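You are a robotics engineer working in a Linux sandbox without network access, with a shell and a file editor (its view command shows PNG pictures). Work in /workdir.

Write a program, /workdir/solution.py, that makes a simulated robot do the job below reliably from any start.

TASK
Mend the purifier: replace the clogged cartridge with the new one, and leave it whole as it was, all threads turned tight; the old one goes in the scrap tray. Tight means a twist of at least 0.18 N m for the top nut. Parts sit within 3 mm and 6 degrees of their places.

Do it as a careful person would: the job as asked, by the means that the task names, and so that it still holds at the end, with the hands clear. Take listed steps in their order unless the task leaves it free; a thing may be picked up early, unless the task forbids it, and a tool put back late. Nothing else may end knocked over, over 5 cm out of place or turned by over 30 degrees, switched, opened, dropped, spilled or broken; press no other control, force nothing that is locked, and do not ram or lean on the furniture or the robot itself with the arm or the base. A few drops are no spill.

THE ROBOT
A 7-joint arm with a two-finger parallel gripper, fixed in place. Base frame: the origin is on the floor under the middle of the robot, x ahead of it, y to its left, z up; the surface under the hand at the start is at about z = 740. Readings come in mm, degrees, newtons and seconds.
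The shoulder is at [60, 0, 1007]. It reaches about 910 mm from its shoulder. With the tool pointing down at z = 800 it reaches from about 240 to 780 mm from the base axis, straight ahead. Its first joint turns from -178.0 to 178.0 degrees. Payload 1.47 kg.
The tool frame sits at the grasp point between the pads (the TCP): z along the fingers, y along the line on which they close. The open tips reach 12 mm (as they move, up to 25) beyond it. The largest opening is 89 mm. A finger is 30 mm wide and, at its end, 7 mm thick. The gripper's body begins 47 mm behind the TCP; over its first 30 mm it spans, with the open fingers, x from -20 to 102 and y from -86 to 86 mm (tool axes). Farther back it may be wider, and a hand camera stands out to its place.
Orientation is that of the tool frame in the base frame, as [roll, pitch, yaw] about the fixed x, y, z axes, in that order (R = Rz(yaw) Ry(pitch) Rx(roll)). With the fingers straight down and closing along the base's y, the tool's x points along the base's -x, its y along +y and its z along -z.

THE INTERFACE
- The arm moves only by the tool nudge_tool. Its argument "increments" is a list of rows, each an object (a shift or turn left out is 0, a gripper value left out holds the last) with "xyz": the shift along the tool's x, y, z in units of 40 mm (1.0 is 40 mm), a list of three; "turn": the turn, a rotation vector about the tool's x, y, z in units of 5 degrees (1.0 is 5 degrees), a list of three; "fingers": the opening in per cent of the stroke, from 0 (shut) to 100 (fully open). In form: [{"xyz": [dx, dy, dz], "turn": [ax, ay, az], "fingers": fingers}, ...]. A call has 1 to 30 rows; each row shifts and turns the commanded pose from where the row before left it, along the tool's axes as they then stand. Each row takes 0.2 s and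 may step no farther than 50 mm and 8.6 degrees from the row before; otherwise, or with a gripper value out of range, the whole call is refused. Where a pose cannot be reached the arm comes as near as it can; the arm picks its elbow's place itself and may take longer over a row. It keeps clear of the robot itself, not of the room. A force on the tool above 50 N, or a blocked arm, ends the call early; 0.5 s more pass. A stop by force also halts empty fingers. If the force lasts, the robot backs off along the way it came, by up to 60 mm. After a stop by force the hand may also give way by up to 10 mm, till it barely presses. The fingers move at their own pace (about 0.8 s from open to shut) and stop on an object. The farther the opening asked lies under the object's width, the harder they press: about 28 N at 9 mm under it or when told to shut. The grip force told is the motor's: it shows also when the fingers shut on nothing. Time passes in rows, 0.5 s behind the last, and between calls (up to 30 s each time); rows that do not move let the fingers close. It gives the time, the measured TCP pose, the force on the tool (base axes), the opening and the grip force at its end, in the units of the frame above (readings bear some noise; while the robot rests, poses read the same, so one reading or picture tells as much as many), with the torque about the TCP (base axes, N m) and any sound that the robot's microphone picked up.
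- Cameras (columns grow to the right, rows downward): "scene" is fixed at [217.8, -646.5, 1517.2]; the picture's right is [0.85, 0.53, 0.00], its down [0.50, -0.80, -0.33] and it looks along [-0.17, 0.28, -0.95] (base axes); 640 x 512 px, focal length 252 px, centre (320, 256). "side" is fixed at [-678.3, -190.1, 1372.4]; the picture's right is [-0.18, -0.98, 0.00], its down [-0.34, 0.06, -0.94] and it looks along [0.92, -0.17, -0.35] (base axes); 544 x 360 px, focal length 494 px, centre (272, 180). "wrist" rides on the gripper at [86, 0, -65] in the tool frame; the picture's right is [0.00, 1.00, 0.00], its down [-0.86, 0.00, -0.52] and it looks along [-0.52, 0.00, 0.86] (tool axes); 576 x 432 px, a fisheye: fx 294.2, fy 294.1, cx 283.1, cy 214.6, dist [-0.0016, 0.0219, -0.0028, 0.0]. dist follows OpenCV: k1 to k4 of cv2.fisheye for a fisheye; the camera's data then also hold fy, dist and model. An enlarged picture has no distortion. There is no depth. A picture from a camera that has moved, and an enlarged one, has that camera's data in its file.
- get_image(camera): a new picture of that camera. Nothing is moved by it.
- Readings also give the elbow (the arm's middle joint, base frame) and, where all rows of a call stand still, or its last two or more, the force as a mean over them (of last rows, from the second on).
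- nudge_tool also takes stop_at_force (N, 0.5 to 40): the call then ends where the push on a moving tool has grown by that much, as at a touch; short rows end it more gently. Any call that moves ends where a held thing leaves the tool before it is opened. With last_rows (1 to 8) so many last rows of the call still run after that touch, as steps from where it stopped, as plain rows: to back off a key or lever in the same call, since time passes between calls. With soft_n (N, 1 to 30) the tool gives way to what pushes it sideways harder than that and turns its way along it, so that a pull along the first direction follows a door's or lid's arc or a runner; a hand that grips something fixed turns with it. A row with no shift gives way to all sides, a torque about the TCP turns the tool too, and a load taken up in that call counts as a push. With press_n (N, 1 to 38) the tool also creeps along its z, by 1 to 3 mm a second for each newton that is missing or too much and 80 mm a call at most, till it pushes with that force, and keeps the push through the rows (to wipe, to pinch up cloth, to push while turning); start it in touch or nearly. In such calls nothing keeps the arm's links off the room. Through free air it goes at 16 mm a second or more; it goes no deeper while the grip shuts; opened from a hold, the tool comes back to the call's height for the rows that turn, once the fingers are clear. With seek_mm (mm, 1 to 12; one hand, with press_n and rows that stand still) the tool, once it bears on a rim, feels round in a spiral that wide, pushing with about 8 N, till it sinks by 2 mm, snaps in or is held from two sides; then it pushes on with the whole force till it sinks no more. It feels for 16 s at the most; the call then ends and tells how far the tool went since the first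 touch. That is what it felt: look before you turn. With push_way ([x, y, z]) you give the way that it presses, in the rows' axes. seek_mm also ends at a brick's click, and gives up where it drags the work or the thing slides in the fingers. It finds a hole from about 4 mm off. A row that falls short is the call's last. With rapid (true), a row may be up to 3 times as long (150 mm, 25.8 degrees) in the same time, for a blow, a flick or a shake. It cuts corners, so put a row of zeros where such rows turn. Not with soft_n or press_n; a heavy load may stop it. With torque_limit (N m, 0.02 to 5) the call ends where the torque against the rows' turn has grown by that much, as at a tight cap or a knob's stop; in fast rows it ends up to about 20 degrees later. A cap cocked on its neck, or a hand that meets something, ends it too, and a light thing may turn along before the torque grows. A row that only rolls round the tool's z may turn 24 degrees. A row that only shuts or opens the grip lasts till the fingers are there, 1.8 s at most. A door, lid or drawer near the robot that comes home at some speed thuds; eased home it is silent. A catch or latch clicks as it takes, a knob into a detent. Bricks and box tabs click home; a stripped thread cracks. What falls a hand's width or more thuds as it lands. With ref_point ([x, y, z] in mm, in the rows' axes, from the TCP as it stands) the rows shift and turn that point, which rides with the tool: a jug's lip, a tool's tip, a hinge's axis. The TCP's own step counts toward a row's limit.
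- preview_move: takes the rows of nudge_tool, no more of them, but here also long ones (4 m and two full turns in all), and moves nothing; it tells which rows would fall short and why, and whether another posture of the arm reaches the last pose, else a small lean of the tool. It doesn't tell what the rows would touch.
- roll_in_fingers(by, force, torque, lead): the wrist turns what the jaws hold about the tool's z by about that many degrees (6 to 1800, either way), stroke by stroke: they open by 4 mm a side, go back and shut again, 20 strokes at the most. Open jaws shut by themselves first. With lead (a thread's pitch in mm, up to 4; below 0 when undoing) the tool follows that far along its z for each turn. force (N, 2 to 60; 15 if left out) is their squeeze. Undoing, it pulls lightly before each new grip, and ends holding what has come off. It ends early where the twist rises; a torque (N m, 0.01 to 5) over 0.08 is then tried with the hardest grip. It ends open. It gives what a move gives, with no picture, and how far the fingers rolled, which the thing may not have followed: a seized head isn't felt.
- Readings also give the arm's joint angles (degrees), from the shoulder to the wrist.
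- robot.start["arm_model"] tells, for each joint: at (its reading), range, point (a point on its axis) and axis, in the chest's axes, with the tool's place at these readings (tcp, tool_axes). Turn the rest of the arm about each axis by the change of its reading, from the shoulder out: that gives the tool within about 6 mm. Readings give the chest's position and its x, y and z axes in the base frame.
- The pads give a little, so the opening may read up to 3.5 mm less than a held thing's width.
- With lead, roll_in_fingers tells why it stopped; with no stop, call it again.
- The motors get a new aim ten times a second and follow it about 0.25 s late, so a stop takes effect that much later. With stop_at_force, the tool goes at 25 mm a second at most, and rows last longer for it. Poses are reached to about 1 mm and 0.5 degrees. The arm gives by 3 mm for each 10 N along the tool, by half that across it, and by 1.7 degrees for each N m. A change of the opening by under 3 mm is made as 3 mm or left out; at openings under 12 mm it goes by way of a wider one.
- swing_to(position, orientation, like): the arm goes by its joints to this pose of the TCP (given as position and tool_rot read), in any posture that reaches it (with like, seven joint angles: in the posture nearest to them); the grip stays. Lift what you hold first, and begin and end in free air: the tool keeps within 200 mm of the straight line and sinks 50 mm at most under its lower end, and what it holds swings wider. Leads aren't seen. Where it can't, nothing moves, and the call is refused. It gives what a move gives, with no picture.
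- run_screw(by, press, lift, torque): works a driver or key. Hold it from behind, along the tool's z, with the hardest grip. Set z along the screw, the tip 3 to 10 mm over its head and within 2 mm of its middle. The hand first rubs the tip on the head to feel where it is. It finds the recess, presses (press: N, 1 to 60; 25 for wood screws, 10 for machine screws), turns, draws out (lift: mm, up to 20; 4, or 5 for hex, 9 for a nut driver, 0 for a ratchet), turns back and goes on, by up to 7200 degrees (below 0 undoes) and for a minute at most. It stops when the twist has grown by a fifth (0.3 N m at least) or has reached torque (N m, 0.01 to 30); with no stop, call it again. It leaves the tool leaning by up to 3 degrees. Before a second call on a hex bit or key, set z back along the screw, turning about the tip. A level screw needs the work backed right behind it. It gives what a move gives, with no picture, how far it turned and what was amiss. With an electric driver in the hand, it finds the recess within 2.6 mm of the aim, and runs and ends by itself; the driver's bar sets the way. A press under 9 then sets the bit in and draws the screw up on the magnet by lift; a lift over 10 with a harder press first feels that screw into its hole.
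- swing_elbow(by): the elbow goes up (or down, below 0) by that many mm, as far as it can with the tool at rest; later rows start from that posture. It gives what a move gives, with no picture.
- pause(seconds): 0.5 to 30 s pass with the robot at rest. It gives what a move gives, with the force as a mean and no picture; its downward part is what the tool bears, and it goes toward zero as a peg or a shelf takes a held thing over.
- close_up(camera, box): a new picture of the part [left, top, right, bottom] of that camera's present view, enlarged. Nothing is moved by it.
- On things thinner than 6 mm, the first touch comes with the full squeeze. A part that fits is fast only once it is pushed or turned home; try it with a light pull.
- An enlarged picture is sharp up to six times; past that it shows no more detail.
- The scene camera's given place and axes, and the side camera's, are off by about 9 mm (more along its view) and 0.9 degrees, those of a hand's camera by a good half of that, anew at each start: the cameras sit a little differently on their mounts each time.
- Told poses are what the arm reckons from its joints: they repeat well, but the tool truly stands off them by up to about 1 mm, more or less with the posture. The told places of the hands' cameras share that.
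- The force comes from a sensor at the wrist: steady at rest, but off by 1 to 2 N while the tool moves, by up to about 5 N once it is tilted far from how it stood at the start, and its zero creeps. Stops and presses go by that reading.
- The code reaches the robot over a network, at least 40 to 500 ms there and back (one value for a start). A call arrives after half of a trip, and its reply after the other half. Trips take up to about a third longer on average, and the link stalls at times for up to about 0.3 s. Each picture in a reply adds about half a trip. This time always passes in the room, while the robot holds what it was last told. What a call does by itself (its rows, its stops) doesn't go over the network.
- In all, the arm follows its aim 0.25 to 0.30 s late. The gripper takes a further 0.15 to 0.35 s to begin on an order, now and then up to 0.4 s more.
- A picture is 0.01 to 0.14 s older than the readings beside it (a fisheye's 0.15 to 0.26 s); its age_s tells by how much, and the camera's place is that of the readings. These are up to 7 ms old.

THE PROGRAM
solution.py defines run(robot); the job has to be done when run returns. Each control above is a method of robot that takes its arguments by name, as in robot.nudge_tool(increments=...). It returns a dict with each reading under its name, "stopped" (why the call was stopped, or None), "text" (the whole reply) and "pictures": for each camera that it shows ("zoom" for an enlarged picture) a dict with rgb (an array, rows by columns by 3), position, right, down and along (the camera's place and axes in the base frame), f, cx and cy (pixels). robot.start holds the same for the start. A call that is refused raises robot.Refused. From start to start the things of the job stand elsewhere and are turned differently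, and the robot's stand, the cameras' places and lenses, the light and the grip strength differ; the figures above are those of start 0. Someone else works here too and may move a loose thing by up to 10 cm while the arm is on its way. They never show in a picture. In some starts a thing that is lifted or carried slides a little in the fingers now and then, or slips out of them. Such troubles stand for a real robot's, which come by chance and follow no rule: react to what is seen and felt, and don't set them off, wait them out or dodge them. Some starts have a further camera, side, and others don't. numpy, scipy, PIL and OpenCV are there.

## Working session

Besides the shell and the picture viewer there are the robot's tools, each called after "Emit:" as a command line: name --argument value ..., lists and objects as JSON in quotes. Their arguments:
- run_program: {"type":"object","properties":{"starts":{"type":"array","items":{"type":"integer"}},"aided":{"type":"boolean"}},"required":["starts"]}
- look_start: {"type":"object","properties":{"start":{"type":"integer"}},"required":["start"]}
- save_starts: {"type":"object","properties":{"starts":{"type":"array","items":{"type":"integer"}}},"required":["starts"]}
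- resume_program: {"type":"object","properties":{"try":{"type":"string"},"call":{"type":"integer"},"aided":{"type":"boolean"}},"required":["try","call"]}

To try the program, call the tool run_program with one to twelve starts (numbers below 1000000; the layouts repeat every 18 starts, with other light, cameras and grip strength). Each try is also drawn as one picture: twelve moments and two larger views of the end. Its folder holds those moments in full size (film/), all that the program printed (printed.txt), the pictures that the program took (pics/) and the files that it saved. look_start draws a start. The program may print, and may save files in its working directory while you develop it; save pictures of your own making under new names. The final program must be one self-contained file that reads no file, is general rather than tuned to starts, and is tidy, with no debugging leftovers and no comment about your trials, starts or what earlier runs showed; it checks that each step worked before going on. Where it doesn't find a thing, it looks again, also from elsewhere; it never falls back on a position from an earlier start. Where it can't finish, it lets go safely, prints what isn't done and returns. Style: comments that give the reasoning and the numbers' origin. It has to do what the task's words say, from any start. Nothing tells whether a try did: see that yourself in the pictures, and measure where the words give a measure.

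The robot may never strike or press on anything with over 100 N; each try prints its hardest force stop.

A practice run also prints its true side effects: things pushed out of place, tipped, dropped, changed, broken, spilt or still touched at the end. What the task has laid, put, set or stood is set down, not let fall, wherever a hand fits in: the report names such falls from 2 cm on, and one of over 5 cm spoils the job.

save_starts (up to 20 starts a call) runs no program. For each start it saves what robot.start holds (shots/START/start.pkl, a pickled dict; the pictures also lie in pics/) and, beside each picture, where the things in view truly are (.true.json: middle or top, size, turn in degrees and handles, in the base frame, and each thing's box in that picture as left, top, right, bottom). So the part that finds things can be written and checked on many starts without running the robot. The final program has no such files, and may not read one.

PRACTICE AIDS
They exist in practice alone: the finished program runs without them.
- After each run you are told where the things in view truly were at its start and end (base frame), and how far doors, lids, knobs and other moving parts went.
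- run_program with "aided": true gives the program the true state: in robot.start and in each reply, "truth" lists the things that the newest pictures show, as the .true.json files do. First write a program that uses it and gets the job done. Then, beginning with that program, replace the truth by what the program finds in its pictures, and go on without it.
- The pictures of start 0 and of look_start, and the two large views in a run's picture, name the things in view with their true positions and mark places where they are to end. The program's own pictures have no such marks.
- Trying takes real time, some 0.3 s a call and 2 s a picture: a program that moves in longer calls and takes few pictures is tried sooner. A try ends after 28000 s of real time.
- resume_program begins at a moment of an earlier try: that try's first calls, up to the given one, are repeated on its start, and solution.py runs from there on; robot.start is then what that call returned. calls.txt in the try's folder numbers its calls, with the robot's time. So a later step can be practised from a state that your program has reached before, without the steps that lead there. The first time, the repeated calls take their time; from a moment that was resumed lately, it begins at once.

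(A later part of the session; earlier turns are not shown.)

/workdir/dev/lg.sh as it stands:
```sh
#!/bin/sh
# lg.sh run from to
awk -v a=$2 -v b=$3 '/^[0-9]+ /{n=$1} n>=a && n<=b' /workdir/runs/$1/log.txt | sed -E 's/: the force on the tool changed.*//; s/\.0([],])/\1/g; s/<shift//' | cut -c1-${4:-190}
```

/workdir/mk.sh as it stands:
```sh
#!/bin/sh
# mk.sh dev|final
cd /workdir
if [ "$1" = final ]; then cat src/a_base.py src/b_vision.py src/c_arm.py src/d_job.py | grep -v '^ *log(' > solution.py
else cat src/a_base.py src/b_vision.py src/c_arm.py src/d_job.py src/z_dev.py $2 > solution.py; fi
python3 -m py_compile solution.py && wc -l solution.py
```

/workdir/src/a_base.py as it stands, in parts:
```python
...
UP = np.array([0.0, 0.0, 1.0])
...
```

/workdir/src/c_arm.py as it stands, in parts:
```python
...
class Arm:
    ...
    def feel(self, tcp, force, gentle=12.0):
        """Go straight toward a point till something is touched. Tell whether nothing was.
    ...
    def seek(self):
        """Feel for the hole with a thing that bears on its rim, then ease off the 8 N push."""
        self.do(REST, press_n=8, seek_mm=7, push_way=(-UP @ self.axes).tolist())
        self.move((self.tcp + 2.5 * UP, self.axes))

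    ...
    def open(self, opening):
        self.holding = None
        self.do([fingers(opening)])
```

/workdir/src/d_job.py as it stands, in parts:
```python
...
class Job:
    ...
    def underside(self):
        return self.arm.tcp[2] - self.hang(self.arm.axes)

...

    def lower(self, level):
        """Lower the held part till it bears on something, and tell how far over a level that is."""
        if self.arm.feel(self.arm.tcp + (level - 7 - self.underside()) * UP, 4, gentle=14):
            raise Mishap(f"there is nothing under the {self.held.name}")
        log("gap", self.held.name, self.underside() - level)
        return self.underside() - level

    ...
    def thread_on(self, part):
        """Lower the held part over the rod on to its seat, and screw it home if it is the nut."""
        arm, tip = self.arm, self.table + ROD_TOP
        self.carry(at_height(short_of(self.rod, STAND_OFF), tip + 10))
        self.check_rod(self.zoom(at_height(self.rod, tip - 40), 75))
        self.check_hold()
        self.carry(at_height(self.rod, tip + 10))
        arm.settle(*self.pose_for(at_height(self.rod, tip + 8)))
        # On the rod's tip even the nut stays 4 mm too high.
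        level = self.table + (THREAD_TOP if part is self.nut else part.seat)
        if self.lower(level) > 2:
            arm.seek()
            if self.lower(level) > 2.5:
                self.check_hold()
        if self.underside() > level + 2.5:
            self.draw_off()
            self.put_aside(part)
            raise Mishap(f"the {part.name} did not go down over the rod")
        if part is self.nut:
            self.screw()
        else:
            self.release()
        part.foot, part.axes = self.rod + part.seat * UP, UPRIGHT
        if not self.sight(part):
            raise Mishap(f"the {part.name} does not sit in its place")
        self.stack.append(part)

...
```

View /workdir/runs/020_start5/film.png

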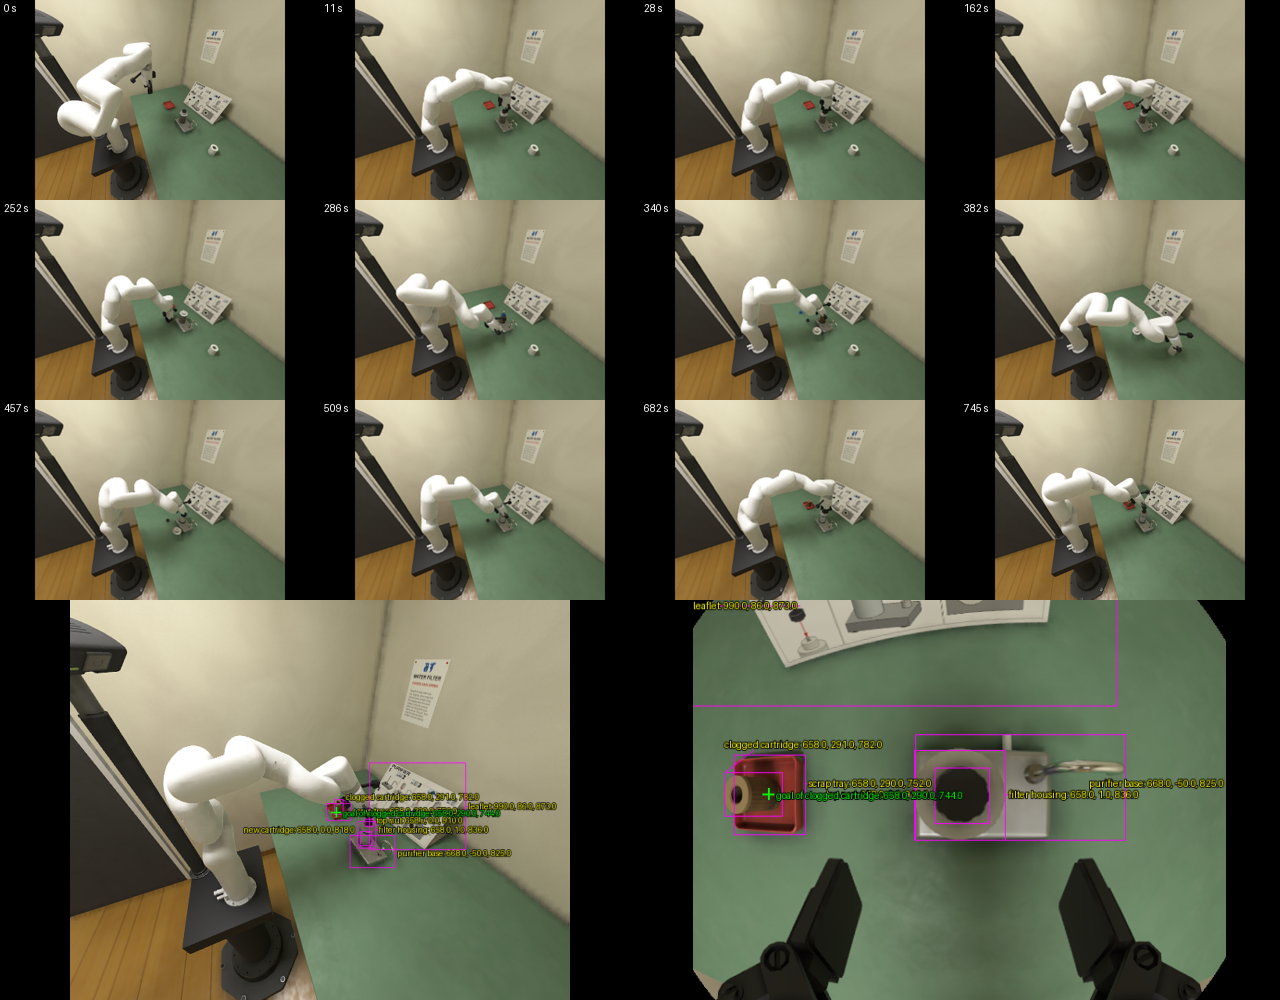

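Emit:
run_program --starts '[6,7,8,9,10,11,12,13,14,15,16,17]' --aided true

```text
start 6: the program ran to its end; ended at 827 s after 206 calls; force stops 0; side effects: none; picture: runs/021_start6/film.png
truly, at the start (base frame, mm): new cartridge middle [126.0, -536.0, 778.0], turned -58.0 degrees; pressure plate middle [395.0, -536.0, 866.0], turned -135.0 degrees; filter housing middle [395.0, -536.0, 836.0], turned -135.0 degrees; top nut middle [395.0, -536.0, 910.0], turned -135.0 degrees; clogged cartridge middle [395.0, -536.0, 818.0], turned -135.0 degrees; scrap tray top [600.0, -331.0, 744.0], turned -135.0 degrees; purifier base middle [366.0, -579.0, 825.0], turned -135.0 degrees
truly, at the end (base frame, mm): new cartridge middle [395.0, -536.0, 818.0], turned -33.0 degrees; filter housing middle [395.0, -535.0, 836.0], turned -136.0 degrees; top nut middle [395.0, -536.0, 910.0], turned -168.0 degrees; clogged cartridge middle [598.0, -330.0, 782.0], turned -110.0 degrees; scrap tray top [600.0, -331.0, 744.0], turned -135.0 degrees; purifier base middle [366.0, -579.0, 825.0], turned -135.0 degrees; scrap tray middle [600.0, -331.0, 752.0], turned -135.0 degrees; leaflet middle [615.0, -745.0, 873.0], turned -125.0 degrees
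[49] housing: it slipped out of the fingers
[206] The purifier is mended.
calls 206, real 1341 s

start 7: the program ran to its end; ended at 821 s after 209 calls; force stops 0; side effects: none; picture: runs/021_start7/film.png
truly, at the start (base frame, mm): new cartridge middle [718.0, -246.0, 778.0], turned 154.0 degrees; pressure plate middle [708.0, 50.0, 866.0], turned -90.0 degrees; filter housing middle [708.0, 50.0, 836.0], turned -90.0 degrees; top nut middle [708.0, 50.0, 910.0], turned -90.0 degrees; clogged cartridge middle [708.0, 50.0, 818.0], turned -90.0 degrees; scrap tray top [708.0, 340.0, 744.0], turned -90.0 degrees
truly, at the end (base frame, mm): new cartridge middle [708.0, 50.0, 818.0], turned 178.0 degrees; pressure plate middle [707.0, 51.0, 866.0], turned -124.0 degrees; filter housing middle [708.0, 50.0, 836.0], turned -101.0 degrees; top nut middle [708.0, 50.0, 910.0], turned -130.0 degrees; clogged cartridge middle [706.0, 339.0, 782.0], turned -67.0 degrees; scrap tray top [708.0, 340.0, 744.0], turned -90.0 degrees; purifier base middle [718.0, 0.0, 825.0], turned -90.0 degrees; scrap tray middle [708.0, 340.0, 752.0], turned -90.0 degrees; leaflet middle [1067.0, 74.0, 873.0], turned -92.0 degrees
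[64] pressure plate: it slipped out of the fingers
[155] housing: it slipped out of the fingers
[209] The purifier is mended.
calls 209, real 1287 s

start 8: the program ran to its end; ended at 806 s after 188 calls; force stops 0; side effects: none; picture: runs/021_start8/film.png
truly, at the start (base frame, mm): new cartridge middle [503.0, -534.0, 778.0], turned 144.0 degrees; pressure plate middle [608.0, -250.0, 866.0], turned -90.0 degrees; filter housing middle [608.0, -250.0, 836.0], turned -90.0 degrees; top nut middle [608.0, -250.0, 910.0], turned -90.0 degrees; clogged cartridge middle [608.0, -250.0, 818.0], turned -90.0 degrees; scrap tray top [608.0, 40.0, 744.0], turned -90.0 degrees
truly, at the end (base frame, mm): new cartridge middle [607.0, -249.0, 818.0], turned 171.0 degrees; pressure plate middle [608.0, -249.0, 866.0], turned -96.0 degrees; filter housing middle [609.0, -250.0, 836.0], turned -82.0 degrees; top nut middle [608.0, -250.0, 910.0], turned -129.0 degrees; clogged cartridge middle [606.0, 41.0, 782.0], turned -57.0 degrees; scrap tray top [608.0, 40.0, 744.0], turned -90.0 degrees; purifier base middle [618.0, -300.0, 825.0], turned -90.0 degrees; scrap tray middle [608.0, 40.0, 752.0], turned -90.0 degrees; leaflet middle [916.0, -210.0, 873.0], turned -100.0 degrees
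[188] The purifier is mended.
calls 188, real 1290 s

start 9: the program ran to its end; ended at 723 s after 188 calls; force stops 0; side effects: none; picture: runs/021_start9/film.png
truly, at the start (base frame, mm): new cartridge middle [239.0, -801.0, 778.0], turned -85.0 degrees; pressure plate middle [395.0, -536.0, 866.0], turned -135.0 degrees; filter housing middle [395.0, -536.0, 836.0], turned -135.0 degrees; top nut middle [395.0, -536.0, 910.0], turned -135.0 degrees; clogged cartridge middle [395.0, -536.0, 818.0], turned -135.0 degrees; scrap tray top [600.0, -331.0, 744.0], turned -135.0 degrees
truly, at the end (base frame, mm): new cartridge middle [395.0, -536.0, 818.0], turned -67.0 degrees; pressure plate middle [395.0, -535.0, 866.0], turned -134.0 degrees; filter housing middle [394.0, -535.0, 836.0], turned -135.0 degrees; top nut middle [394.0, -536.0, 910.0], turned -167.0 degrees; clogged cartridge middle [599.0, -328.0, 782.0], turned -109.0 degrees; scrap tray top [600.0, -331.0, 744.0], turned -135.0 degrees; purifier base middle [366.0, -578.0, 825.0], turned -135.0 degrees; leaflet middle [586.0, -696.0, 873.0], turned -122.0 degrees; scrap tray middle [600.0, -331.0, 752.0], turned -135.0 degrees
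[188] The purifier is mended.
calls 188, real 1150 s

start 10: the program ran to its end; ended at 750 s after 190 calls; force stops 0; side effects: none; picture: runs/021_start10/film.png
truly, at the start (base frame, mm): new cartridge middle [470.0, -223.0, 778.0], turned -62.0 degrees; pressure plate middle [658.0, 100.0, 866.0], turned -90.0 degrees; filter housing middle [658.0, 100.0, 836.0], turned -90.0 degrees; top nut middle [658.0, 100.0, 910.0], turned -90.0 degrees; clogged cartridge middle [658.0, 100.0, 818.0], turned -90.0 degrees; scrap tray top [658.0, 390.0, 744.0], turned -90.0 degrees
truly, at the end (base frame, mm): new cartridge middle [658.0, 101.0, 818.0], turned -24.0 degrees; pressure plate middle [658.0, 101.0, 866.0], turned -91.0 degrees; filter housing middle [657.0, 100.0, 836.0], turned -90.0 degrees; top nut middle [658.0, 100.0, 910.0], turned -128.0 degrees; clogged cartridge middle [657.0, 391.0, 782.0], turned -67.0 degrees; scrap tray top [658.0, 390.0, 744.0], turned -90.0 degrees; purifier base middle [668.0, 50.0, 825.0], turned -90.0 degrees; leaflet middle [900.0, 173.0, 873.0], turned -102.0 degrees; scrap tray middle [658.0, 390.0, 752.0], turned -90.0 degrees
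[190] The purifier is mended.
calls 190, real 1195 s

start 11: the program ran to its end; ended at 759 s after 198 calls; force stops 0; side effects: none; picture: runs/021_start11/film.png
truly, at the start (base frame, mm): new cartridge middle [239.0, -592.0, 778.0], turned -168.0 degrees; pressure plate middle [430.0, -571.0, 866.0], turned -135.0 degrees; filter housing middle [430.0, -571.0, 836.0], turned -135.0 degrees; top nut middle [430.0, -571.0, 910.0], turned -135.0 degrees; clogged cartridge middle [430.0, -571.0, 818.0], turned -135.0 degrees; scrap tray top [635.0, -366.0, 744.0], turned -135.0 degrees
truly, at the end (base frame, mm): new cartridge middle [431.0, -571.0, 818.0], turned -132.0 degrees; pressure plate middle [431.0, -571.0, 866.0], turned -135.0 degrees; filter housing middle [431.0, -572.0, 836.0], turned -112.0 degrees; top nut middle [430.0, -571.0, 910.0], turned -165.0 degrees; clogged cartridge middle [634.0, -365.0, 782.0], turned -111.0 degrees; scrap tray top [635.0, -366.0, 744.0], turned -135.0 degrees; purifier base middle [401.0, -614.0, 825.0], turned -135.0 degrees; scrap tray middle [635.0, -366.0, 752.0], turned -135.0 degrees; leaflet middle [741.0, -701.0, 873.0], turned -139.0 degrees
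[138] housing: the fingers did not close on the housing
[198] The purifier is mended.
calls 198, real 1249 s

start 12: the program ran to its end; ended at 761 s after 191 calls; force stops 0; side effects: none; picture: runs/021_start12/film.png
truly, at the start (base frame, mm): new cartridge middle [245.0, -629.0, 778.0], turned 10.0 degrees; pressure plate middle [430.0, -501.0, 866.0], turned -135.0 degrees; filter housing middle [430.0, -501.0, 836.0], turned -135.0 degrees; top nut middle [430.0, -501.0, 910.0], turned -135.0 degrees; clogged cartridge middle [430.0, -501.0, 818.0], turned -135.0 degrees; scrap tray top [635.0, -296.0, 744.0], turned -135.0 degrees; purifier base middle [401.0, -543.0, 825.0], turned -135.0 degrees
truly, at the end (base frame, mm): new cartridge middle [429.0, -500.0, 818.0], turned 31.0 degrees; pressure plate middle [431.0, -500.0, 866.0], turned -132.0 degrees; filter housing middle [429.0, -500.0, 836.0], turned -134.0 degrees; top nut middle [430.0, -500.0, 910.0], turned -165.0 degrees; clogged cartridge middle [632.0, -296.0, 782.0], turned -109.0 degrees; scrap tray top [635.0, -296.0, 744.0], turned -135.0 degrees; purifier base middle [401.0, -543.0, 825.0], turned -134.0 degrees; leaflet middle [699.0, -636.0, 873.0], turned -151.0 degrees; scrap tray middle [635.0, -296.0, 752.0], turned -135.0 degrees
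[191] The purifier is mended.
calls 191, real 1263 s

start 13: the program ran to its end; ended at 783 s after 202 calls; force stops 0; side effects: none; picture: runs/021_start13/film.png
truly, at the start (base frame, mm): new cartridge middle [204.0, -651.0, 778.0], turned -138.0 degrees; pressure plate middle [465.0, -536.0, 866.0], turned -135.0 degrees; filter housing middle [465.0, -536.0, 836.0], turned -135.0 degrees; top nut middle [465.0, -536.0, 910.0], turned -135.0 degrees; clogged cartridge middle [465.0, -536.0, 818.0], turned -135.0 degrees; scrap tray top [670.0, -331.0, 744.0], turned -135.0 degrees
truly, at the end (base frame, mm): new cartridge middle [464.0, -536.0, 818.0], turned -112.0 degrees; pressure plate middle [464.0, -536.0, 866.0], turned -135.0 degrees; filter housing middle [464.0, -536.0, 836.0], turned -135.0 degrees; top nut middle [465.0, -535.0, 910.0], turned -160.0 degrees; clogged cartridge middle [668.0, -331.0, 782.0], turned -107.0 degrees; scrap tray top [670.0, -331.0, 744.0], turned -135.0 degrees; purifier base middle [437.0, -578.0, 825.0], turned -135.0 degrees; leaflet middle [590.0, -808.0, 873.0], turned -142.0 degrees; scrap tray middle [670.0, -331.0, 752.0], turned -135.0 degrees
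[76] clogged cartridge: it slipped out of the fingers
[202] The purifier is mended.
calls 202, real 1219 s

start 14: the program ran to its end; ended at 790 s after 214 calls; force stops 0; side effects: none; picture: runs/021_start14/film.png
truly, at the start (base frame, mm): new cartridge middle [134.0, -687.0, 778.0], turned -55.0 degrees; filter housing middle [394.0, -536.0, 836.0], turned -135.0 degrees; top nut middle [394.0, -536.0, 910.0], turned -135.0 degrees; clogged cartridge middle [394.0, -536.0, 818.0], turned -135.0 degrees; scrap tray top [600.0, -331.0, 744.0], turned -135.0 degrees
truly, at the end (base frame, mm): new cartridge middle [395.0, -536.0, 818.0], turned -25.0 degrees; filter housing middle [394.0, -536.0, 836.0], turned -137.0 degrees; top nut middle [394.0, -536.0, 910.0], turned -163.0 degrees; clogged cartridge middle [599.0, -331.0, 782.0], turned -109.0 degrees; scrap tray top [600.0, -331.0, 744.0], turned -135.0 degrees; purifier base middle [366.0, -578.0, 825.0], turned -135.0 degrees; leaflet middle [621.0, -616.0, 873.0], turned -128.0 degrees; scrap tray middle [600.0, -331.0, 752.0], turned -135.0 degrees
[42] housing: it slipped out of the fingers
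[177] top nut: it slipped out of the fingers
[214] The purifier is mended.
calls 214, real 1226 s

start 15: the program ran to its end; ended at 802 s after 186 calls; force stops 0; side effects: none; picture: runs/021_start15/film.png
truly, at the start (base frame, mm): new cartridge middle [773.0, 265.0, 778.0], turned 136.0 degrees; pressure plate middle [607.0, 395.0, 866.0], turned -45.0 degrees; filter housing middle [607.0, 395.0, 836.0], turned -45.0 degrees; top nut middle [607.0, 395.0, 910.0], turned -45.0 degrees; clogged cartridge middle [607.0, 395.0, 818.0], turned -45.0 degrees; scrap tray top [402.0, 600.0, 744.0], turned -45.0 degrees
truly, at the end (base frame, mm): new cartridge middle [606.0, 394.0, 818.0], turned 92.0 degrees; pressure plate middle [607.0, 395.0, 866.0], turned -43.0 degrees; filter housing middle [607.0, 394.0, 836.0], turned -44.0 degrees; top nut middle [606.0, 394.0, 910.0], turned -72.0 degrees; clogged cartridge middle [402.0, 599.0, 782.0], turned -20.0 degrees; scrap tray top [402.0, 600.0, 744.0], turned -45.0 degrees; purifier base middle [649.0, 366.0, 825.0], turned -45.0 degrees; scrap tray middle [402.0, 600.0, 752.0], turned -45.0 degrees; leaflet middle [764.0, 678.0, 873.0], turned -53.0 degrees
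[186] The purifier is mended.
calls 186, real 1225 s

start 16: the program ran to its end; ended at 735 s after 184 calls; force stops 0; side effects: none; picture: runs/021_start16/film.png
truly, at the start (base frame, mm): new cartridge middle [603.0, -47.0, 778.0], turned -121.0 degrees; pressure plate middle [658.0, 200.0, 866.0], turned -90.0 degrees; filter housing middle [658.0, 200.0, 836.0], turned -90.0 degrees; top nut middle [658.0, 200.0, 910.0], turned -90.0 degrees; clogged cartridge middle [658.0, 200.0, 818.0], turned -90.0 degrees; scrap tray top [658.0, 490.0, 744.0], turned -90.0 degrees
truly, at the end (base frame, mm): new cartridge middle [658.0, 201.0, 818.0], turned -97.0 degrees; pressure plate middle [658.0, 201.0, 866.0], turned -86.0 degrees; filter housing middle [659.0, 201.0, 836.0], turned -90.0 degrees; top nut middle [658.0, 200.0, 910.0], turned -122.0 degrees; clogged cartridge middle [657.0, 490.0, 782.0], turned -69.0 degrees; scrap tray top [658.0, 490.0, 744.0], turned -90.0 degrees; purifier base middle [668.0, 150.0, 825.0], turned -90.0 degrees; leaflet middle [924.0, 153.0, 873.0], turned -71.0 degrees; scrap tray middle [658.0, 490.0, 752.0], turned -90.0 degrees
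[184] The purifier is mended.
calls 184, real 1147 s

start 17: the program ran to its end; ended at 716 s after 187 calls; force stops 0; side effects: none; picture: runs/021_start17/film.png
truly, at the start (base frame, mm): new cartridge middle [534.0, -209.0, 778.0], turned 169.0 degrees; pressure plate middle [708.0, -150.0, 866.0], turned -90.0 degrees; filter housing middle [708.0, -150.0, 836.0], turned -90.0 degrees; top nut middle [708.0, -150.0, 910.0], turned -90.0 degrees; clogged cartridge middle [708.0, -150.0, 818.0], turned -90.0 degrees; scrap tray top [708.0, 140.0, 744.0], turned -90.0 degrees
truly, at the end (base frame, mm): new cartridge middle [708.0, -150.0, 818.0], turned 180.0 degrees; pressure plate middle [708.0, -150.0, 866.0], turned -89.0 degrees; filter housing middle [708.0, -150.0, 836.0], turned -92.0 degrees; top nut middle [708.0, -150.0, 910.0], turned -120.0 degrees; clogged cartridge middle [707.0, 139.0, 782.0], turned -65.0 degrees; scrap tray top [708.0, 140.0, 744.0], turned -90.0 degrees; purifier base middle [718.0, -200.0, 825.0], turned -90.0 degrees; leaflet middle [1004.0, -123.0, 873.0], turned -76.0 degrees; scrap tray middle [708.0, 140.0, 752.0], turned -90.0 degrees
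[187] The purifier is mended.
calls 187, real 1126 s
```

```bash
cd /workdir && dev/lg.sh 021_start11 126 150 210 | grep -v 'find None'; for s in 6 7 8 9 10 11 12 13 14 15 16 17; do echo "== $s"; grep -E 'OOR|thud|crack|seek' runs/021_start$s/log.txt | cut -c1-200; done
```

```text
126 t=450.6 feel<lower<thread_on<<module> p=[431.3, -570.8, 890] F=[0.2, 0, 0.2] w=25.2 stopped in row 16
  gap pressure plate -0.10
127 t=451.9 open<release<thread_on<<module> p=[431.3, -570.8, 889.8] F=[0.3, -0.3, -0.6] w=41.1   
128 t=453.2 move<rise<release<thread_on p=[431.1, -570.6, 920.8] F=[0.3, -0.3, -0.8] w=41.1   
129 close_up zoom<sight<thread_on<<module> new c [431, -571, 818]; press [431, -571, 866]; filte [291, -452, 804]; top n [431, -431, 750]; clogg [634, -365, 782]; scrap [635, -366, 744]; scrap [635, -366, 752];
  find [ 431.7 -570.5  855.1] 0.68
130 t=454.8 move<rise<travel<look_down<search p=[431.5, -570.9, 948.7] F=[0.3, -0.4, -0.7] w=41.1   
131 t=457.1 move<travel<look_down<search<locate p=[272.7, -413.6, 998.8] F=[0.2, -0.4, -0.7] w=88.7   
132 get_image wide<look_down<search<locate<take new c [431, -571, 818]; press [431, -571, 866]; filte [291, -452, 804]; top n [431, -431, 750]; clogg [634, -365, 782]; scrap [635, -366, 744]; scrap [635, -366, 
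  find [ 291.8 -451.4  739.1] 0.99
  located housing (array([ 291.8, -451.4,  739.1]), array([0., 0., 1.]), 0.99)
  grip housing [ 291.8 -451.4  839.1] [ 0.2 -0.4 -0.9] True 0.00
133 t=459.1 move<travel<pick<take p=[291.5, -451.2, 949.1] F=[-0.1, -0.4, -0.6] w=88.7   
134 t=461.9 feel<travel<pick<take p=[291.8, -451.5, 912.3] F=[0.1, -0.4, -0.6] w=88.7   
135 close_up zoom<sight<pick<take new c [431, -571, 818]; press [431, -571, 866]; filte [291, -452, 804]; top n [431, -431, 750]; clogg [634, -365, 782]; scrap [635, -366, 744]; scrap [635, -366, 752]
  find [ 291.5 -451.3  739.1] 0.91
136 t=463.6 move<settle<pick<take p=[291.9, -451.1, 900] F=[0.2, -0.3, -0.7] w=88.7   
137 t=467.9 feel<pick<take<<module> p=[291.4, -451.1, 838.9] F=[0.1, -0.4, -0.7] w=88.7   
138 t=469.8 close<pick<take<<module> p=[291.4, -451.2, 839] F=[0, -0.4, -0.4] w=0.0   
!! housing: the fingers did not close on the housing
139 t=471.3 open<<module><_run_code<_run_module_as_main p=[291.4, -451.2, 839] F=[0.1, -0.4, -0.6] w=16.0   
140 t=472.9 move<rise<travel<look_down<search p=[291.6, -451.6, 949.8] F=[0.1, -0.1, -0.6] w=16.0   
141 t=474.4 move<travel<look_down<search<locate p=[272.3, -414.5, 998.5] F=[0.1, -0.4, -0.6] w=88.7   
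142 get_image wide<look_down<search<locate<take new c [431, -571, 818]; press [431, -571, 866]; filte [209, -397, 804]; top n [431, -431, 750]; clogg [634, -365, 782]; scrap [635, -366, 744]; scrap [635, -366, 
  find [ 432.  -570.4  739.1] 0.70
  find_any_way_up [ 209.2 -396.7  739.1] axis [0, 0, 1] 0.97 n163
  located housing (array([ 209.2, -396.7,  739.1]), array([0., 0., 1.]), 0.97)
  find [ 633.8 -363.8  743.1] 0.97
  find [ 432.2 -429.9  739.1] 0.95
  grip housing [ 209.2 -396.7  839.1] [ 0.  -0.5 -0.9] True 1.00
143 t=482.2 move<travel<pick<take p=[208.6, -396.9, 949.5] F=[0.1, -0.4, -0.7] w=88.7   
144 t=485.4 feel<travel<pick<take p=[209.4, -396.9, 912.2] F=[0, -0.4, -0.7] w=88.7   
145 close_up zoom<sight<pick<take new c [431, -571, 818]; press [431, -571, 866]; filte [209, -397, 804]; top n [431, -431, 750]; clogg [634, -365, 782]; scrap [635, -366, 744]
  find [ 209.4 -396.3  739.1] 0.95
146 t=487.0 move<settle<pick<take p=[209.9, -395.7, 900.4] F=[-0.1, -0.5, -0.9] w=88.7   
147 t=488.3 move<settle<pick<take p=[208.8, -396.3, 899.6] F=[0, -0.6, -0.8] w=88.7   
148 t=492.3 feel<pick<take<<module> p=[209.8, -396.9, 839.6] F=[-0.1, -0.7, -0.8] w=88.7   
149 t=494.3 close<pick<take<<module> p=[210, -396.8, 839.7] F=[0.1, 0, -0.1] w=71.7   
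150 t=496.4 feel<pick<take<<module> p=[209.4, -396.4, 845.6] F=[0, -0.5, -2.1] w=71.7   
== 6
167 t=578.3 seek<thread_on<shift<<module><_run_code p=[396.3, -535.4, 873.6] F=[-1.3, 1.1, 7.1] w=70.3  [1.6, 0.2, -0.4] 
168 t=579.8 move<seek<thread_on<shift<<module> p=[396.3, -535.2, 873.7] F=[-0.2, -0.4, 3.5] w=70.3   
== 7
139 t=510.2 seek<thread_on<shift<<module><_run_code p=[708.7, 51.4, 890.2] F=[-0.6, -0.8, 8.4] w=25.6  [1.0, 1.0, -0.5] 
140 t=511.5 move<seek<thread_on<shift<<module> p=[708.3, 51.4, 890.2] F=[-0.1, -0.6, 5.7] w=25.6   
== 8
148 t=552.1 seek<thread_on<shift<<module><_run_code p=[610.8, -250.3, 870.6] F=[-10.1, 3.2, 8.4] w=70.8  [3.3, -0.8, -0.7] 
149 t=553.7 move<seek<thread_on<shift<<module> p=[610.9, -250.5, 870.6] F=[-8.5, 2.3, 5.8] w=70.8   
== 9
== 10
== 11
158 t=517.0 seek<thread_on<shift<<module><_run_code p=[430.7, -570.8, 872.2] F=[-0.3, 0.0, 0.4] w=70.7 stopped in row 2: it sank and bears again, or is held from two sides; the commanded pose i [-0.9,
159 t=518.3 move<seek<thread_on<shift<<module> p=[430.7, -570.5, 874.4] F=[0.0, -0.4, -1.8] w=70.7   
== 12
129 t=475.6 seek<thread_on<shift<<module><_run_code p=[431.6, -500.7, 889.9] F=[-13.2, -0.5, 9.8] w=25.2  [2.4, 0.8, -0.3] 
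130 t=476.9 move<seek<thread_on<shift<<module> p=[431.8, -500.8, 889.9] F=[-13.4, -1.7, 7.6] w=25.2   
== 13
185 t=580.4 seek<thread_on<shift<<module><_run_code p=[464.7, -537.0, 932.7] F=[6.7, -6.6, 5.5] w=34.7  [-0.4, 0.9, -0.3] 
186 t=581.7 move<seek<thread_on<shift<<module> p=[463.9, -536.1, 933.0] F=[6.9, -7.0, 2.3] w=34.7   
== 14
== 15
== 16
== 17
```

```bash
cd /workdir && for x in "12 116 135" "8 135 154" "7 128 145" "13 174 192" "6 155 172" "11 150 163"; do set -- $x; echo "== $1"; dev/lg.sh 021_start$1 $2 $3 200 | grep -v 'find None' | sed -E 's/<+<module>.* p=/ p=/; s/new c.*//; s/ stopped in row/ row/' ; done
```

```text
== 12
116 t=434.0 move<settle<pick<take p=[147, -503, 792.2] F=[0.1, -0.3, 0.4] w=42.8   
117 t=436.3 feel<pick<take p=[146.7, -503.4, 774] F=[0.3, -0.2, 0.1] w=42.8   
118 t=437.8 close<pick<take p=[146.7, -503.4, 774.1] F=[0, 0.1, 0.4] w=25.6   
119 t=439.9 feel<pick<take p=[146.9, -503.7, 779.1] F=[0.1, -0.4, 0] w=25.6   
120 t=442.9 move<rise<travel<carry<thread_on p=[146.3, -503.1, 956.3] F=[0, -0.3, 0] w=25.6   
121 t=446.4 move<travel<carry<thread_on p=[385.7, -440.8, 955.5] F=[0, -0.4, -0.1] w=25.6   
122 close_up zoom<thread_on<<module><_run_code 
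  find [ 429.  -500.9  739.3] 0.91
123 close_up zoom<check_hold<thread_on<<module> 
  hold pressure plate: same d=[-0.6  0.9 -0. ] tip=0.0 m=0.94 | moved d=[-0.9  0.9  0. ] tip=-0.7 m=0.98
124 t=449.2 move<travel<carry<thread_on p=[428.5, -501.1, 955.3] F=[0, -0.5, 0] w=25.6   
125 t=450.5 move<settle<thread_on p=[429.5, -500.4, 953.3] F=[0.2, -0.4, 0] w=25.6   
126 t=451.8 move<settle<thread_on p=[429.9, -501.6, 953.1] F=[0.2, -0.5, 0] w=25.6   
127 t=453.1 move<settle<thread_on p=[428.2, -501.1, 953.1] F=[-0.1, -0.5, 0.3] w=25.6   
128 t=456.9 feel<lower<thread_on p=[429.3, -500.9, 908.9] F=[1.5, -0.5, -0.4] w=25.6 row 8
  gap pressure plate 18.61
129 t=475.6 seek<thread_on p=[431.6, -500.7, 889.9] F=[-13.2, -0.5, 9.8] w=25.2  [2.4, 0.8, -0.3] 
130 t=476.9 move<seek<thread_on p=[431.8, -500.8, 889.9] F=[-13.4, -1.7, 7.6] w=25.2   
131 t=478.3 feel<lower<thread_on p=[431.6, -500.7, 889.9] F=[-0.5, 0, 1.2] w=25.2 row 3
  gap pressure plate -0.42
132 t=480.0 open<release<thread_on p=[432.9, -501, 889.9] F=[-0.1, -0.6, -0.1] w=41.2   
133 t=481.3 move<rise<release<thread_on p=[432.1, -500.9, 920.3] F=[0.2, -0.4, 0] w=41.2   
134 close_up zoom<sight<thread_on<<module> 
  find [ 430.5 -501.3  855.3] 0.73
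135 t=483.1 move<rise<travel<look_down<search p=[432.3, -500.4, 949.1] F=[0.3, 0, -0.1] w=41.2   
== 8
135 t=503.1 move<settle<pick<take p=[527, -109.6, 900] F=[0, -0.5, -0.5] w=88.8   
136 t=507.8 feel<pick<take p=[527.3, -109.8, 838.5] F=[0.2, -0.4, -0.6] w=88.8   
137 t=510.0 close<pick<take p=[527.4, -109.6, 838.5] F=[0.2, -0.1, -0.6] w=71.6   
138 t=512.4 feel<pick<take p=[527.4, -109.9, 844.2] F=[0.1, -0.4, -2.1] w=71.6   
139 t=515.3 move<rise<travel<carry<thread_on p=[526.7, -109.5, 1019] F=[0.3, -0.6, -2] w=71.6   
140 t=517.7 move<travel<carry<thread_on p=[539.6, -218.7, 1019.9] F=[0.1, -0.1, -2.2] w=71.6   
141 close_up zoom<thread_on<<module><_run_code 
  find [ 607.  -249.   738.7] 0.69
142 close_up zoom<check_hold<thread_on<<module> 
  hold housing: same d=[ 0.4 -0.2 -0.3] tip=0.0 m=0.97 | moved d=[ 0.1 -0.2 -0.4] tip=-0.2 m=0.97
143 t=521.6 move<travel<carry<thread_on p=[607.3, -250.6, 1019.3] F=[0.2, -0.3, -2.2] w=71.6   
144 t=523.2 move<settle<thread_on p=[607.2, -248.6, 1017.8] F=[0.2, -0.4, -2] w=71.6   
145 t=524.8 move<settle<thread_on p=[608.1, -250, 1017] F=[0.1, -0.5, -2] w=71.6   
146 t=526.4 move<settle<thread_on p=[607.1, -249.1, 1018] F=[0.2, -0.3, -2.2] w=71.6   
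147 t=534.0 feel<lower<thread_on p=[607.4, -249.6, 880.6] F=[0.8, -0.9, -2.3] w=71.2 row 11
  gap housing 10.10
148 t=552.1 seek<thread_on p=[610.8, -250.3, 870.6] F=[-10.1, 3.2, 8.4] w=70.8  [3.3, -0.8, -0.7] 
149 t=553.7 move<seek<thread_on p=[610.9, -250.5, 870.6] F=[-8.5, 2.3, 5.8] w=70.8   
150 t=555.3 feel<lower<thread_on p=[610.8, -250.5, 870.6] F=[0.1, -0.3, -0.2] w=70.4 row 3
  gap housing -0.10
151 t=556.8 open<release<thread_on p=[610.9, -250.5, 870.7] F=[0.5, -0.5, -1] w=86.3   
152 t=558.6 move<rise<release<thread_on p=[610.9, -250.4, 943.5] F=[0.4, -0.4, -1.2] w=86.3   
153 close_up zoom<sight<thread_on<<module> 
  find [ 608.7 -249.6  770.7] 0.91
154 t=561.1 move<rise<travel<look_down<search p=[610.9, -250.5, 949] F=[0.3, -0.3, -1] w=86.3   
== 7
128 t=471.0 move<settle<pick<take p=[566.2, -149.7, 791.6] F=[0, 0, -0.2] w=41.6   
129 t=473.8 feel<pick<take p=[565.9, -150.5, 774.5] F=[-0.2, -0.1, 0] w=41.6   
130 t=475.4 close<pick<take p=[565.9, -150.5, 774.5] F=[0, 0.1, 0.1] w=25.6   
131 t=477.6 feel<pick<take p=[566, -150.7, 780.2] F=[0.1, -0.3, -0.4] w=25.6   
132 t=480.3 move<rise<travel<carry<thread_on p=[565, -149.7, 955.4] F=[0, -0.1, -0.3] w=25.6   
133 t=483.7 move<travel<carry<thread_on p=[633.2, 43.8, 955.4] F=[-0.2, -0.4, -0.2] w=25.6   
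134 close_up zoom<thread_on<<module><_run_code 
  find [707.7  48.7 738.9] 0.69
135 close_up zoom<check_hold<thread_on<<module> 
  hold pressure plate: same d=[-0.4  0.9  0.1] tip=0.0 m=0.93 | moved d=[-0.8  0.9  0.4] tip=-0.8 m=0.87
136 t=486.6 move<travel<carry<thread_on p=[708.6, 48.9, 955.7] F=[-0.3, -0.3, 0] w=25.6   
137 t=488.1 move<settle<thread_on p=[707.3, 49.1, 953.6] F=[-0.1, -0.2, -0.2] w=25.6   
138 t=492.2 feel<lower<thread_on p=[707.4, 50.1, 898] F=[0.6, 0, -0.3] w=25.6 row 10
  gap pressure plate 7.37
139 t=510.2 seek<thread_on p=[708.7, 51.4, 890.2] F=[-0.6, -0.8, 8.4] w=25.6  [1, 1, -0.5] 
140 t=511.5 move<seek<thread_on p=[708.3, 51.4, 890.2] F=[-0.1, -0.6, 5.7] w=25.6   
141 t=512.9 feel<lower<thread_on p=[708.2, 51.2, 890.1] F=[0.2, -0.5, 1.2] w=25.6 row 3
  gap pressure plate -0.70
142 t=514.3 open<release<thread_on p=[708.2, 51.2, 890.1] F=[0.1, -0.3, 0.2] w=41.6   
143 t=515.8 move<rise<release<thread_on p=[708.3, 51.4, 919.6] F=[-0.1, -0.1, -0.1] w=41.6   
144 close_up zoom<sight<thread_on<<module> 
  find [706.8  50.1 854.9] 0.59
145 t=517.7 move<rise<travel<look_down<search p=[708.3, 51.6, 948.8] F=[-0.2, -0.1, 0] w=41.6   
== 13
174 t=545.3 close<pick<take p=[323.8, -497.5, 765.9] F=[0.1, 0.1, -0.1] w=34.7   
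175 t=547.4 feel<pick<take p=[324.2, -497.4, 771] F=[0.1, -0.3, -1] w=34.7   
176 t=550.3 move<rise<travel<carry<thread_on p=[323.6, -498.7, 950] F=[0.4, -0.4, -0.7] w=34.7   
177 t=552.5 move<travel<carry<thread_on p=[418.9, -476.3, 948.8] F=[0.5, 0, -0.7] w=34.7   
178 t=554.2 feel<travel<carry<thread_on p=[418.2, -477.2, 947.3] F=[0.3, 0.1, -0.7] w=34.7   
179 close_up zoom<thread_on<<module><_run_code 
  find [ 462.6 -539.   738.9] 0.85
180 close_up zoom<check_hold<thread_on<<module> 
  hold top nut: same d=[-2.9  0.7  1. ] tip=0.0 m=0.91 | moved d=[-0.5  0.6 -0.6] tip=2.2 m=0.88
181 t=557.0 move<travel<carry<thread_on p=[463.9, -537.2, 948.8] F=[0.3, -0.1, -0.3] w=34.7   
182 t=558.7 feel<travel<carry<thread_on p=[463.5, -536.9, 946.9] F=[0.1, 0.1, -0.5] w=34.7   
183 t=560.0 move<settle<thread_on p=[463.4, -537.3, 944.8] F=[0.3, -0.3, -0.8] w=34.7   
184 t=562.5 feel<lower<thread_on p=[463.6, -536.8, 936.6] F=[0.3, -0.4, 0.4] w=34.7 row 9
  gap top nut 3.63
185 t=580.4 seek<thread_on p=[464.7, -537, 932.7] F=[6.7, -6.6, 5.5] w=34.7  [-0.4, 0.9, -0.3] 
186 t=581.7 move<seek<thread_on p=[463.9, -536.1, 933] F=[6.9, -7, 2.3] w=34.7   
187 t=583.1 feel<lower<thread_on p=[464.9, -536.8, 933] F=[2.2, -2.2, 0.4] w=34.7 row 4
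  gap top nut -0.05
188 t=651.3 twist<screw<thread_on p=[463.8, -535.4, 929.7] F=[0, -0.6, -0.5] w=52.0   
  roll 1070.00 7
189 t=718.6 twist<screw<thread_on p=[464.9, -537.5, 928] F=[-0.4, -0.7, -0.6] w=52.0   
  roll 900.00 6
190 t=755.3 twist<screw<thread_on p=[463.9, -536.1, 927.8] F=[0.5, -0.4, -0.8] w=52.0 the twist at the wrist rose to the torque asked for  
  roll 206.00 4
191 t=756.6 move<settle<screw<thread_on p=[463.5, -537.1, 925.4] F=[0.3, -0.6, -0.6] w=52.0   
192 t=769.6 twist<screw<thread_on p=[464.2, -535.9, 924.8] F=[0.6, -0.6, -0.6] w=52.0 the twist at the wrist rose to the torque asked for  
== 6
155 close_up zoom<sight<pick<take 
  find [ 254.4 -475.8  739.3] 0.90
156 t=533.6 move<settle<pick<take p=[254.3, -476, 900.2] F=[0.9, 0.9, 0.3] w=88.4   
157 t=538.1 feel<pick<take p=[254.7, -476, 838.9] F=[0.8, 0.7, 0.2] w=88.4   
158 t=540.3 close<pick<take p=[254.4, -475.8, 839.1] F=[0.7, 0.8, 0.3] w=71.0   
159 t=542.5 feel<pick<take p=[254.4, -475.6, 844.9] F=[0.9, 0.7, -1] w=71.0   
160 t=545.4 move<rise<travel<carry<thread_on p=[255.2, -475.6, 1019.5] F=[1, 0.7, -1] w=71.0   
161 t=547.6 move<travel<carry<thread_on p=[354.9, -472.3, 1019.9] F=[0.9, 0.7, -0.8] w=71.0   
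162 close_up zoom<thread_on<<module><_run_code 
  find [ 394.8 -535.2  739.3] 0.78
163 close_up zoom<check_hold<thread_on<<module> 
  hold housing: same d=[-0.4 -0.5 -0.2] tip=0.0 m=0.86 | moved d=[-0.3 -0.5 -0.2] tip=0.1 m=0.86
164 t=551.1 move<travel<carry<thread_on p=[395.5, -534.4, 1020.2] F=[0.9, 0.8, -1] w=70.3   
165 t=552.5 move<settle<thread_on p=[394.6, -535.5, 1017.8] F=[1, 0.6, -0.9] w=70.3   
166 t=560.9 feel<lower<thread_on p=[394.5, -535.1, 874.1] F=[1.1, 0.6, 0.5] w=70.3 row 16
  gap housing 2.94
167 t=578.3 seek<thread_on p=[396.3, -535.4, 873.6] F=[-1.3, 1.1, 7.1] w=70.3  [1.6, 0.2, -0.4] 
168 t=579.8 move<seek<thread_on p=[396.3, -535.2, 873.7] F=[-0.2, -0.4, 3.5] w=70.3   
169 t=581.2 feel<lower<thread_on p=[396.2, -535.1, 873.7] F=[-0.6, -0.6, 0.2] w=70.3 row 3
  gap housing 2.35
170 t=582.8 open<release<thread_on p=[398, -533.8, 873.5] F=[0.9, 0.7, 0.2] w=86.1   
171 t=584.4 move<rise<release<thread_on p=[397.5, -534.5, 947.5] F=[1, 0.7, 0.3] w=86.1   
172 close_up zoom<sight<thread_on<<module> 
  find [ 395.9 -533.8  771.3] 0.95
== 11
150 t=496.4 feel<pick<take p=[209.4, -396.4, 845.6] F=[0, -0.5, -2.1] w=71.7   
151 t=499.1 move<rise<travel<carry<thread_on p=[209.3, -395.8, 1022] F=[-0.1, -0.6, -2.2] w=71.7   
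152 t=502.1 move<travel<carry<thread_on p=[390.1, -509, 1020.5] F=[0, -0.4, -1.7] w=71.7   
153 close_up zoom<thread_on<<module><_run_code 
  find [ 431.4 -570.7  739.1] 0.71
154 close_up zoom<check_hold<thread_on<<module> 
  hold housing: same d=[ 1.1 -0.6  0.4] tip=0.0 m=0.94 | moved d=[ 0.8 -0.5  0.3] tip=-0.2 m=0.94
155 t=504.8 move<travel<carry<thread_on p=[431.8, -571.5, 1020.9] F=[0, -0.5, -1.7] w=70.7   
156 t=506.1 move<settle<thread_on p=[431.9, -571.4, 1018.4] F=[0.1, -0.4, -1.6] w=70.7   
157 t=512.6 feel<lower<thread_on p=[431.4, -571.3, 902.9] F=[-0.7, 0.6, -1.2] w=70.7 row 10
  gap housing 31.09
158 t=517.0 seek<thread_on p=[430.7, -570.8, 872.2] F=[-0.3, 0, 0.4] w=70.7 row 2: it sank and bears again, or is held from two sides; the commanded pose i [-0.9, 1.1, -3
159 t=518.3 move<seek<thread_on p=[430.7, -570.5, 874.4] F=[0, -0.4, -1.8] w=70.7   
160 t=519.9 feel<lower<thread_on p=[430.8, -570.8, 871.8] F=[0, -0.8, 0] w=70.7 row 5
  gap housing -0.07
161 t=521.2 open<release<thread_on p=[430.8, -570.7, 871.7] F=[-0.1, -0.4, -0.5] w=86.4   
162 t=522.7 move<rise<release<thread_on p=[430.8, -570.5, 945] F=[0, -0.4, -0.5] w=86.4   
163 close_up zoom<sight<thread_on<<module> 
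  find [ 431.9 -571.8  771.1] 0.93
```

```bash
cd /workdir && python3 - <<'EOF'
p='src/d_job.py'; s=open(p).read()
s=s.replace('''    def lower(self, level):
        """Lower the held part till it bears on something, and tell how far over a level that is."""
        if self.arm.feel(self.arm.tcp + (level - 7 - self.underside()) * UP, 4, gentle=14):
''','''    def lower(self, level, force=4):
        """Lower the held part till it bears on something, and tell how far over a level that is."""
        if self.arm.feel(self.arm.tcp + (level - 7 - self.underside()) * UP, force, gentle=14):
''')
s=s.replace('''        if self.lower(level) > 2:
            arm.seek()
''','''        # Rubbing on the rod also stops a light push, but gives way to a firmer one.
        if self.lower(level) > 2 and self.lower(level, force=7) > 2:
            arm.seek()
''')
open(p,'w').write(s)
EOF
./mk.sh dev dev/x3.py
```

```text
1454 solution.py
```

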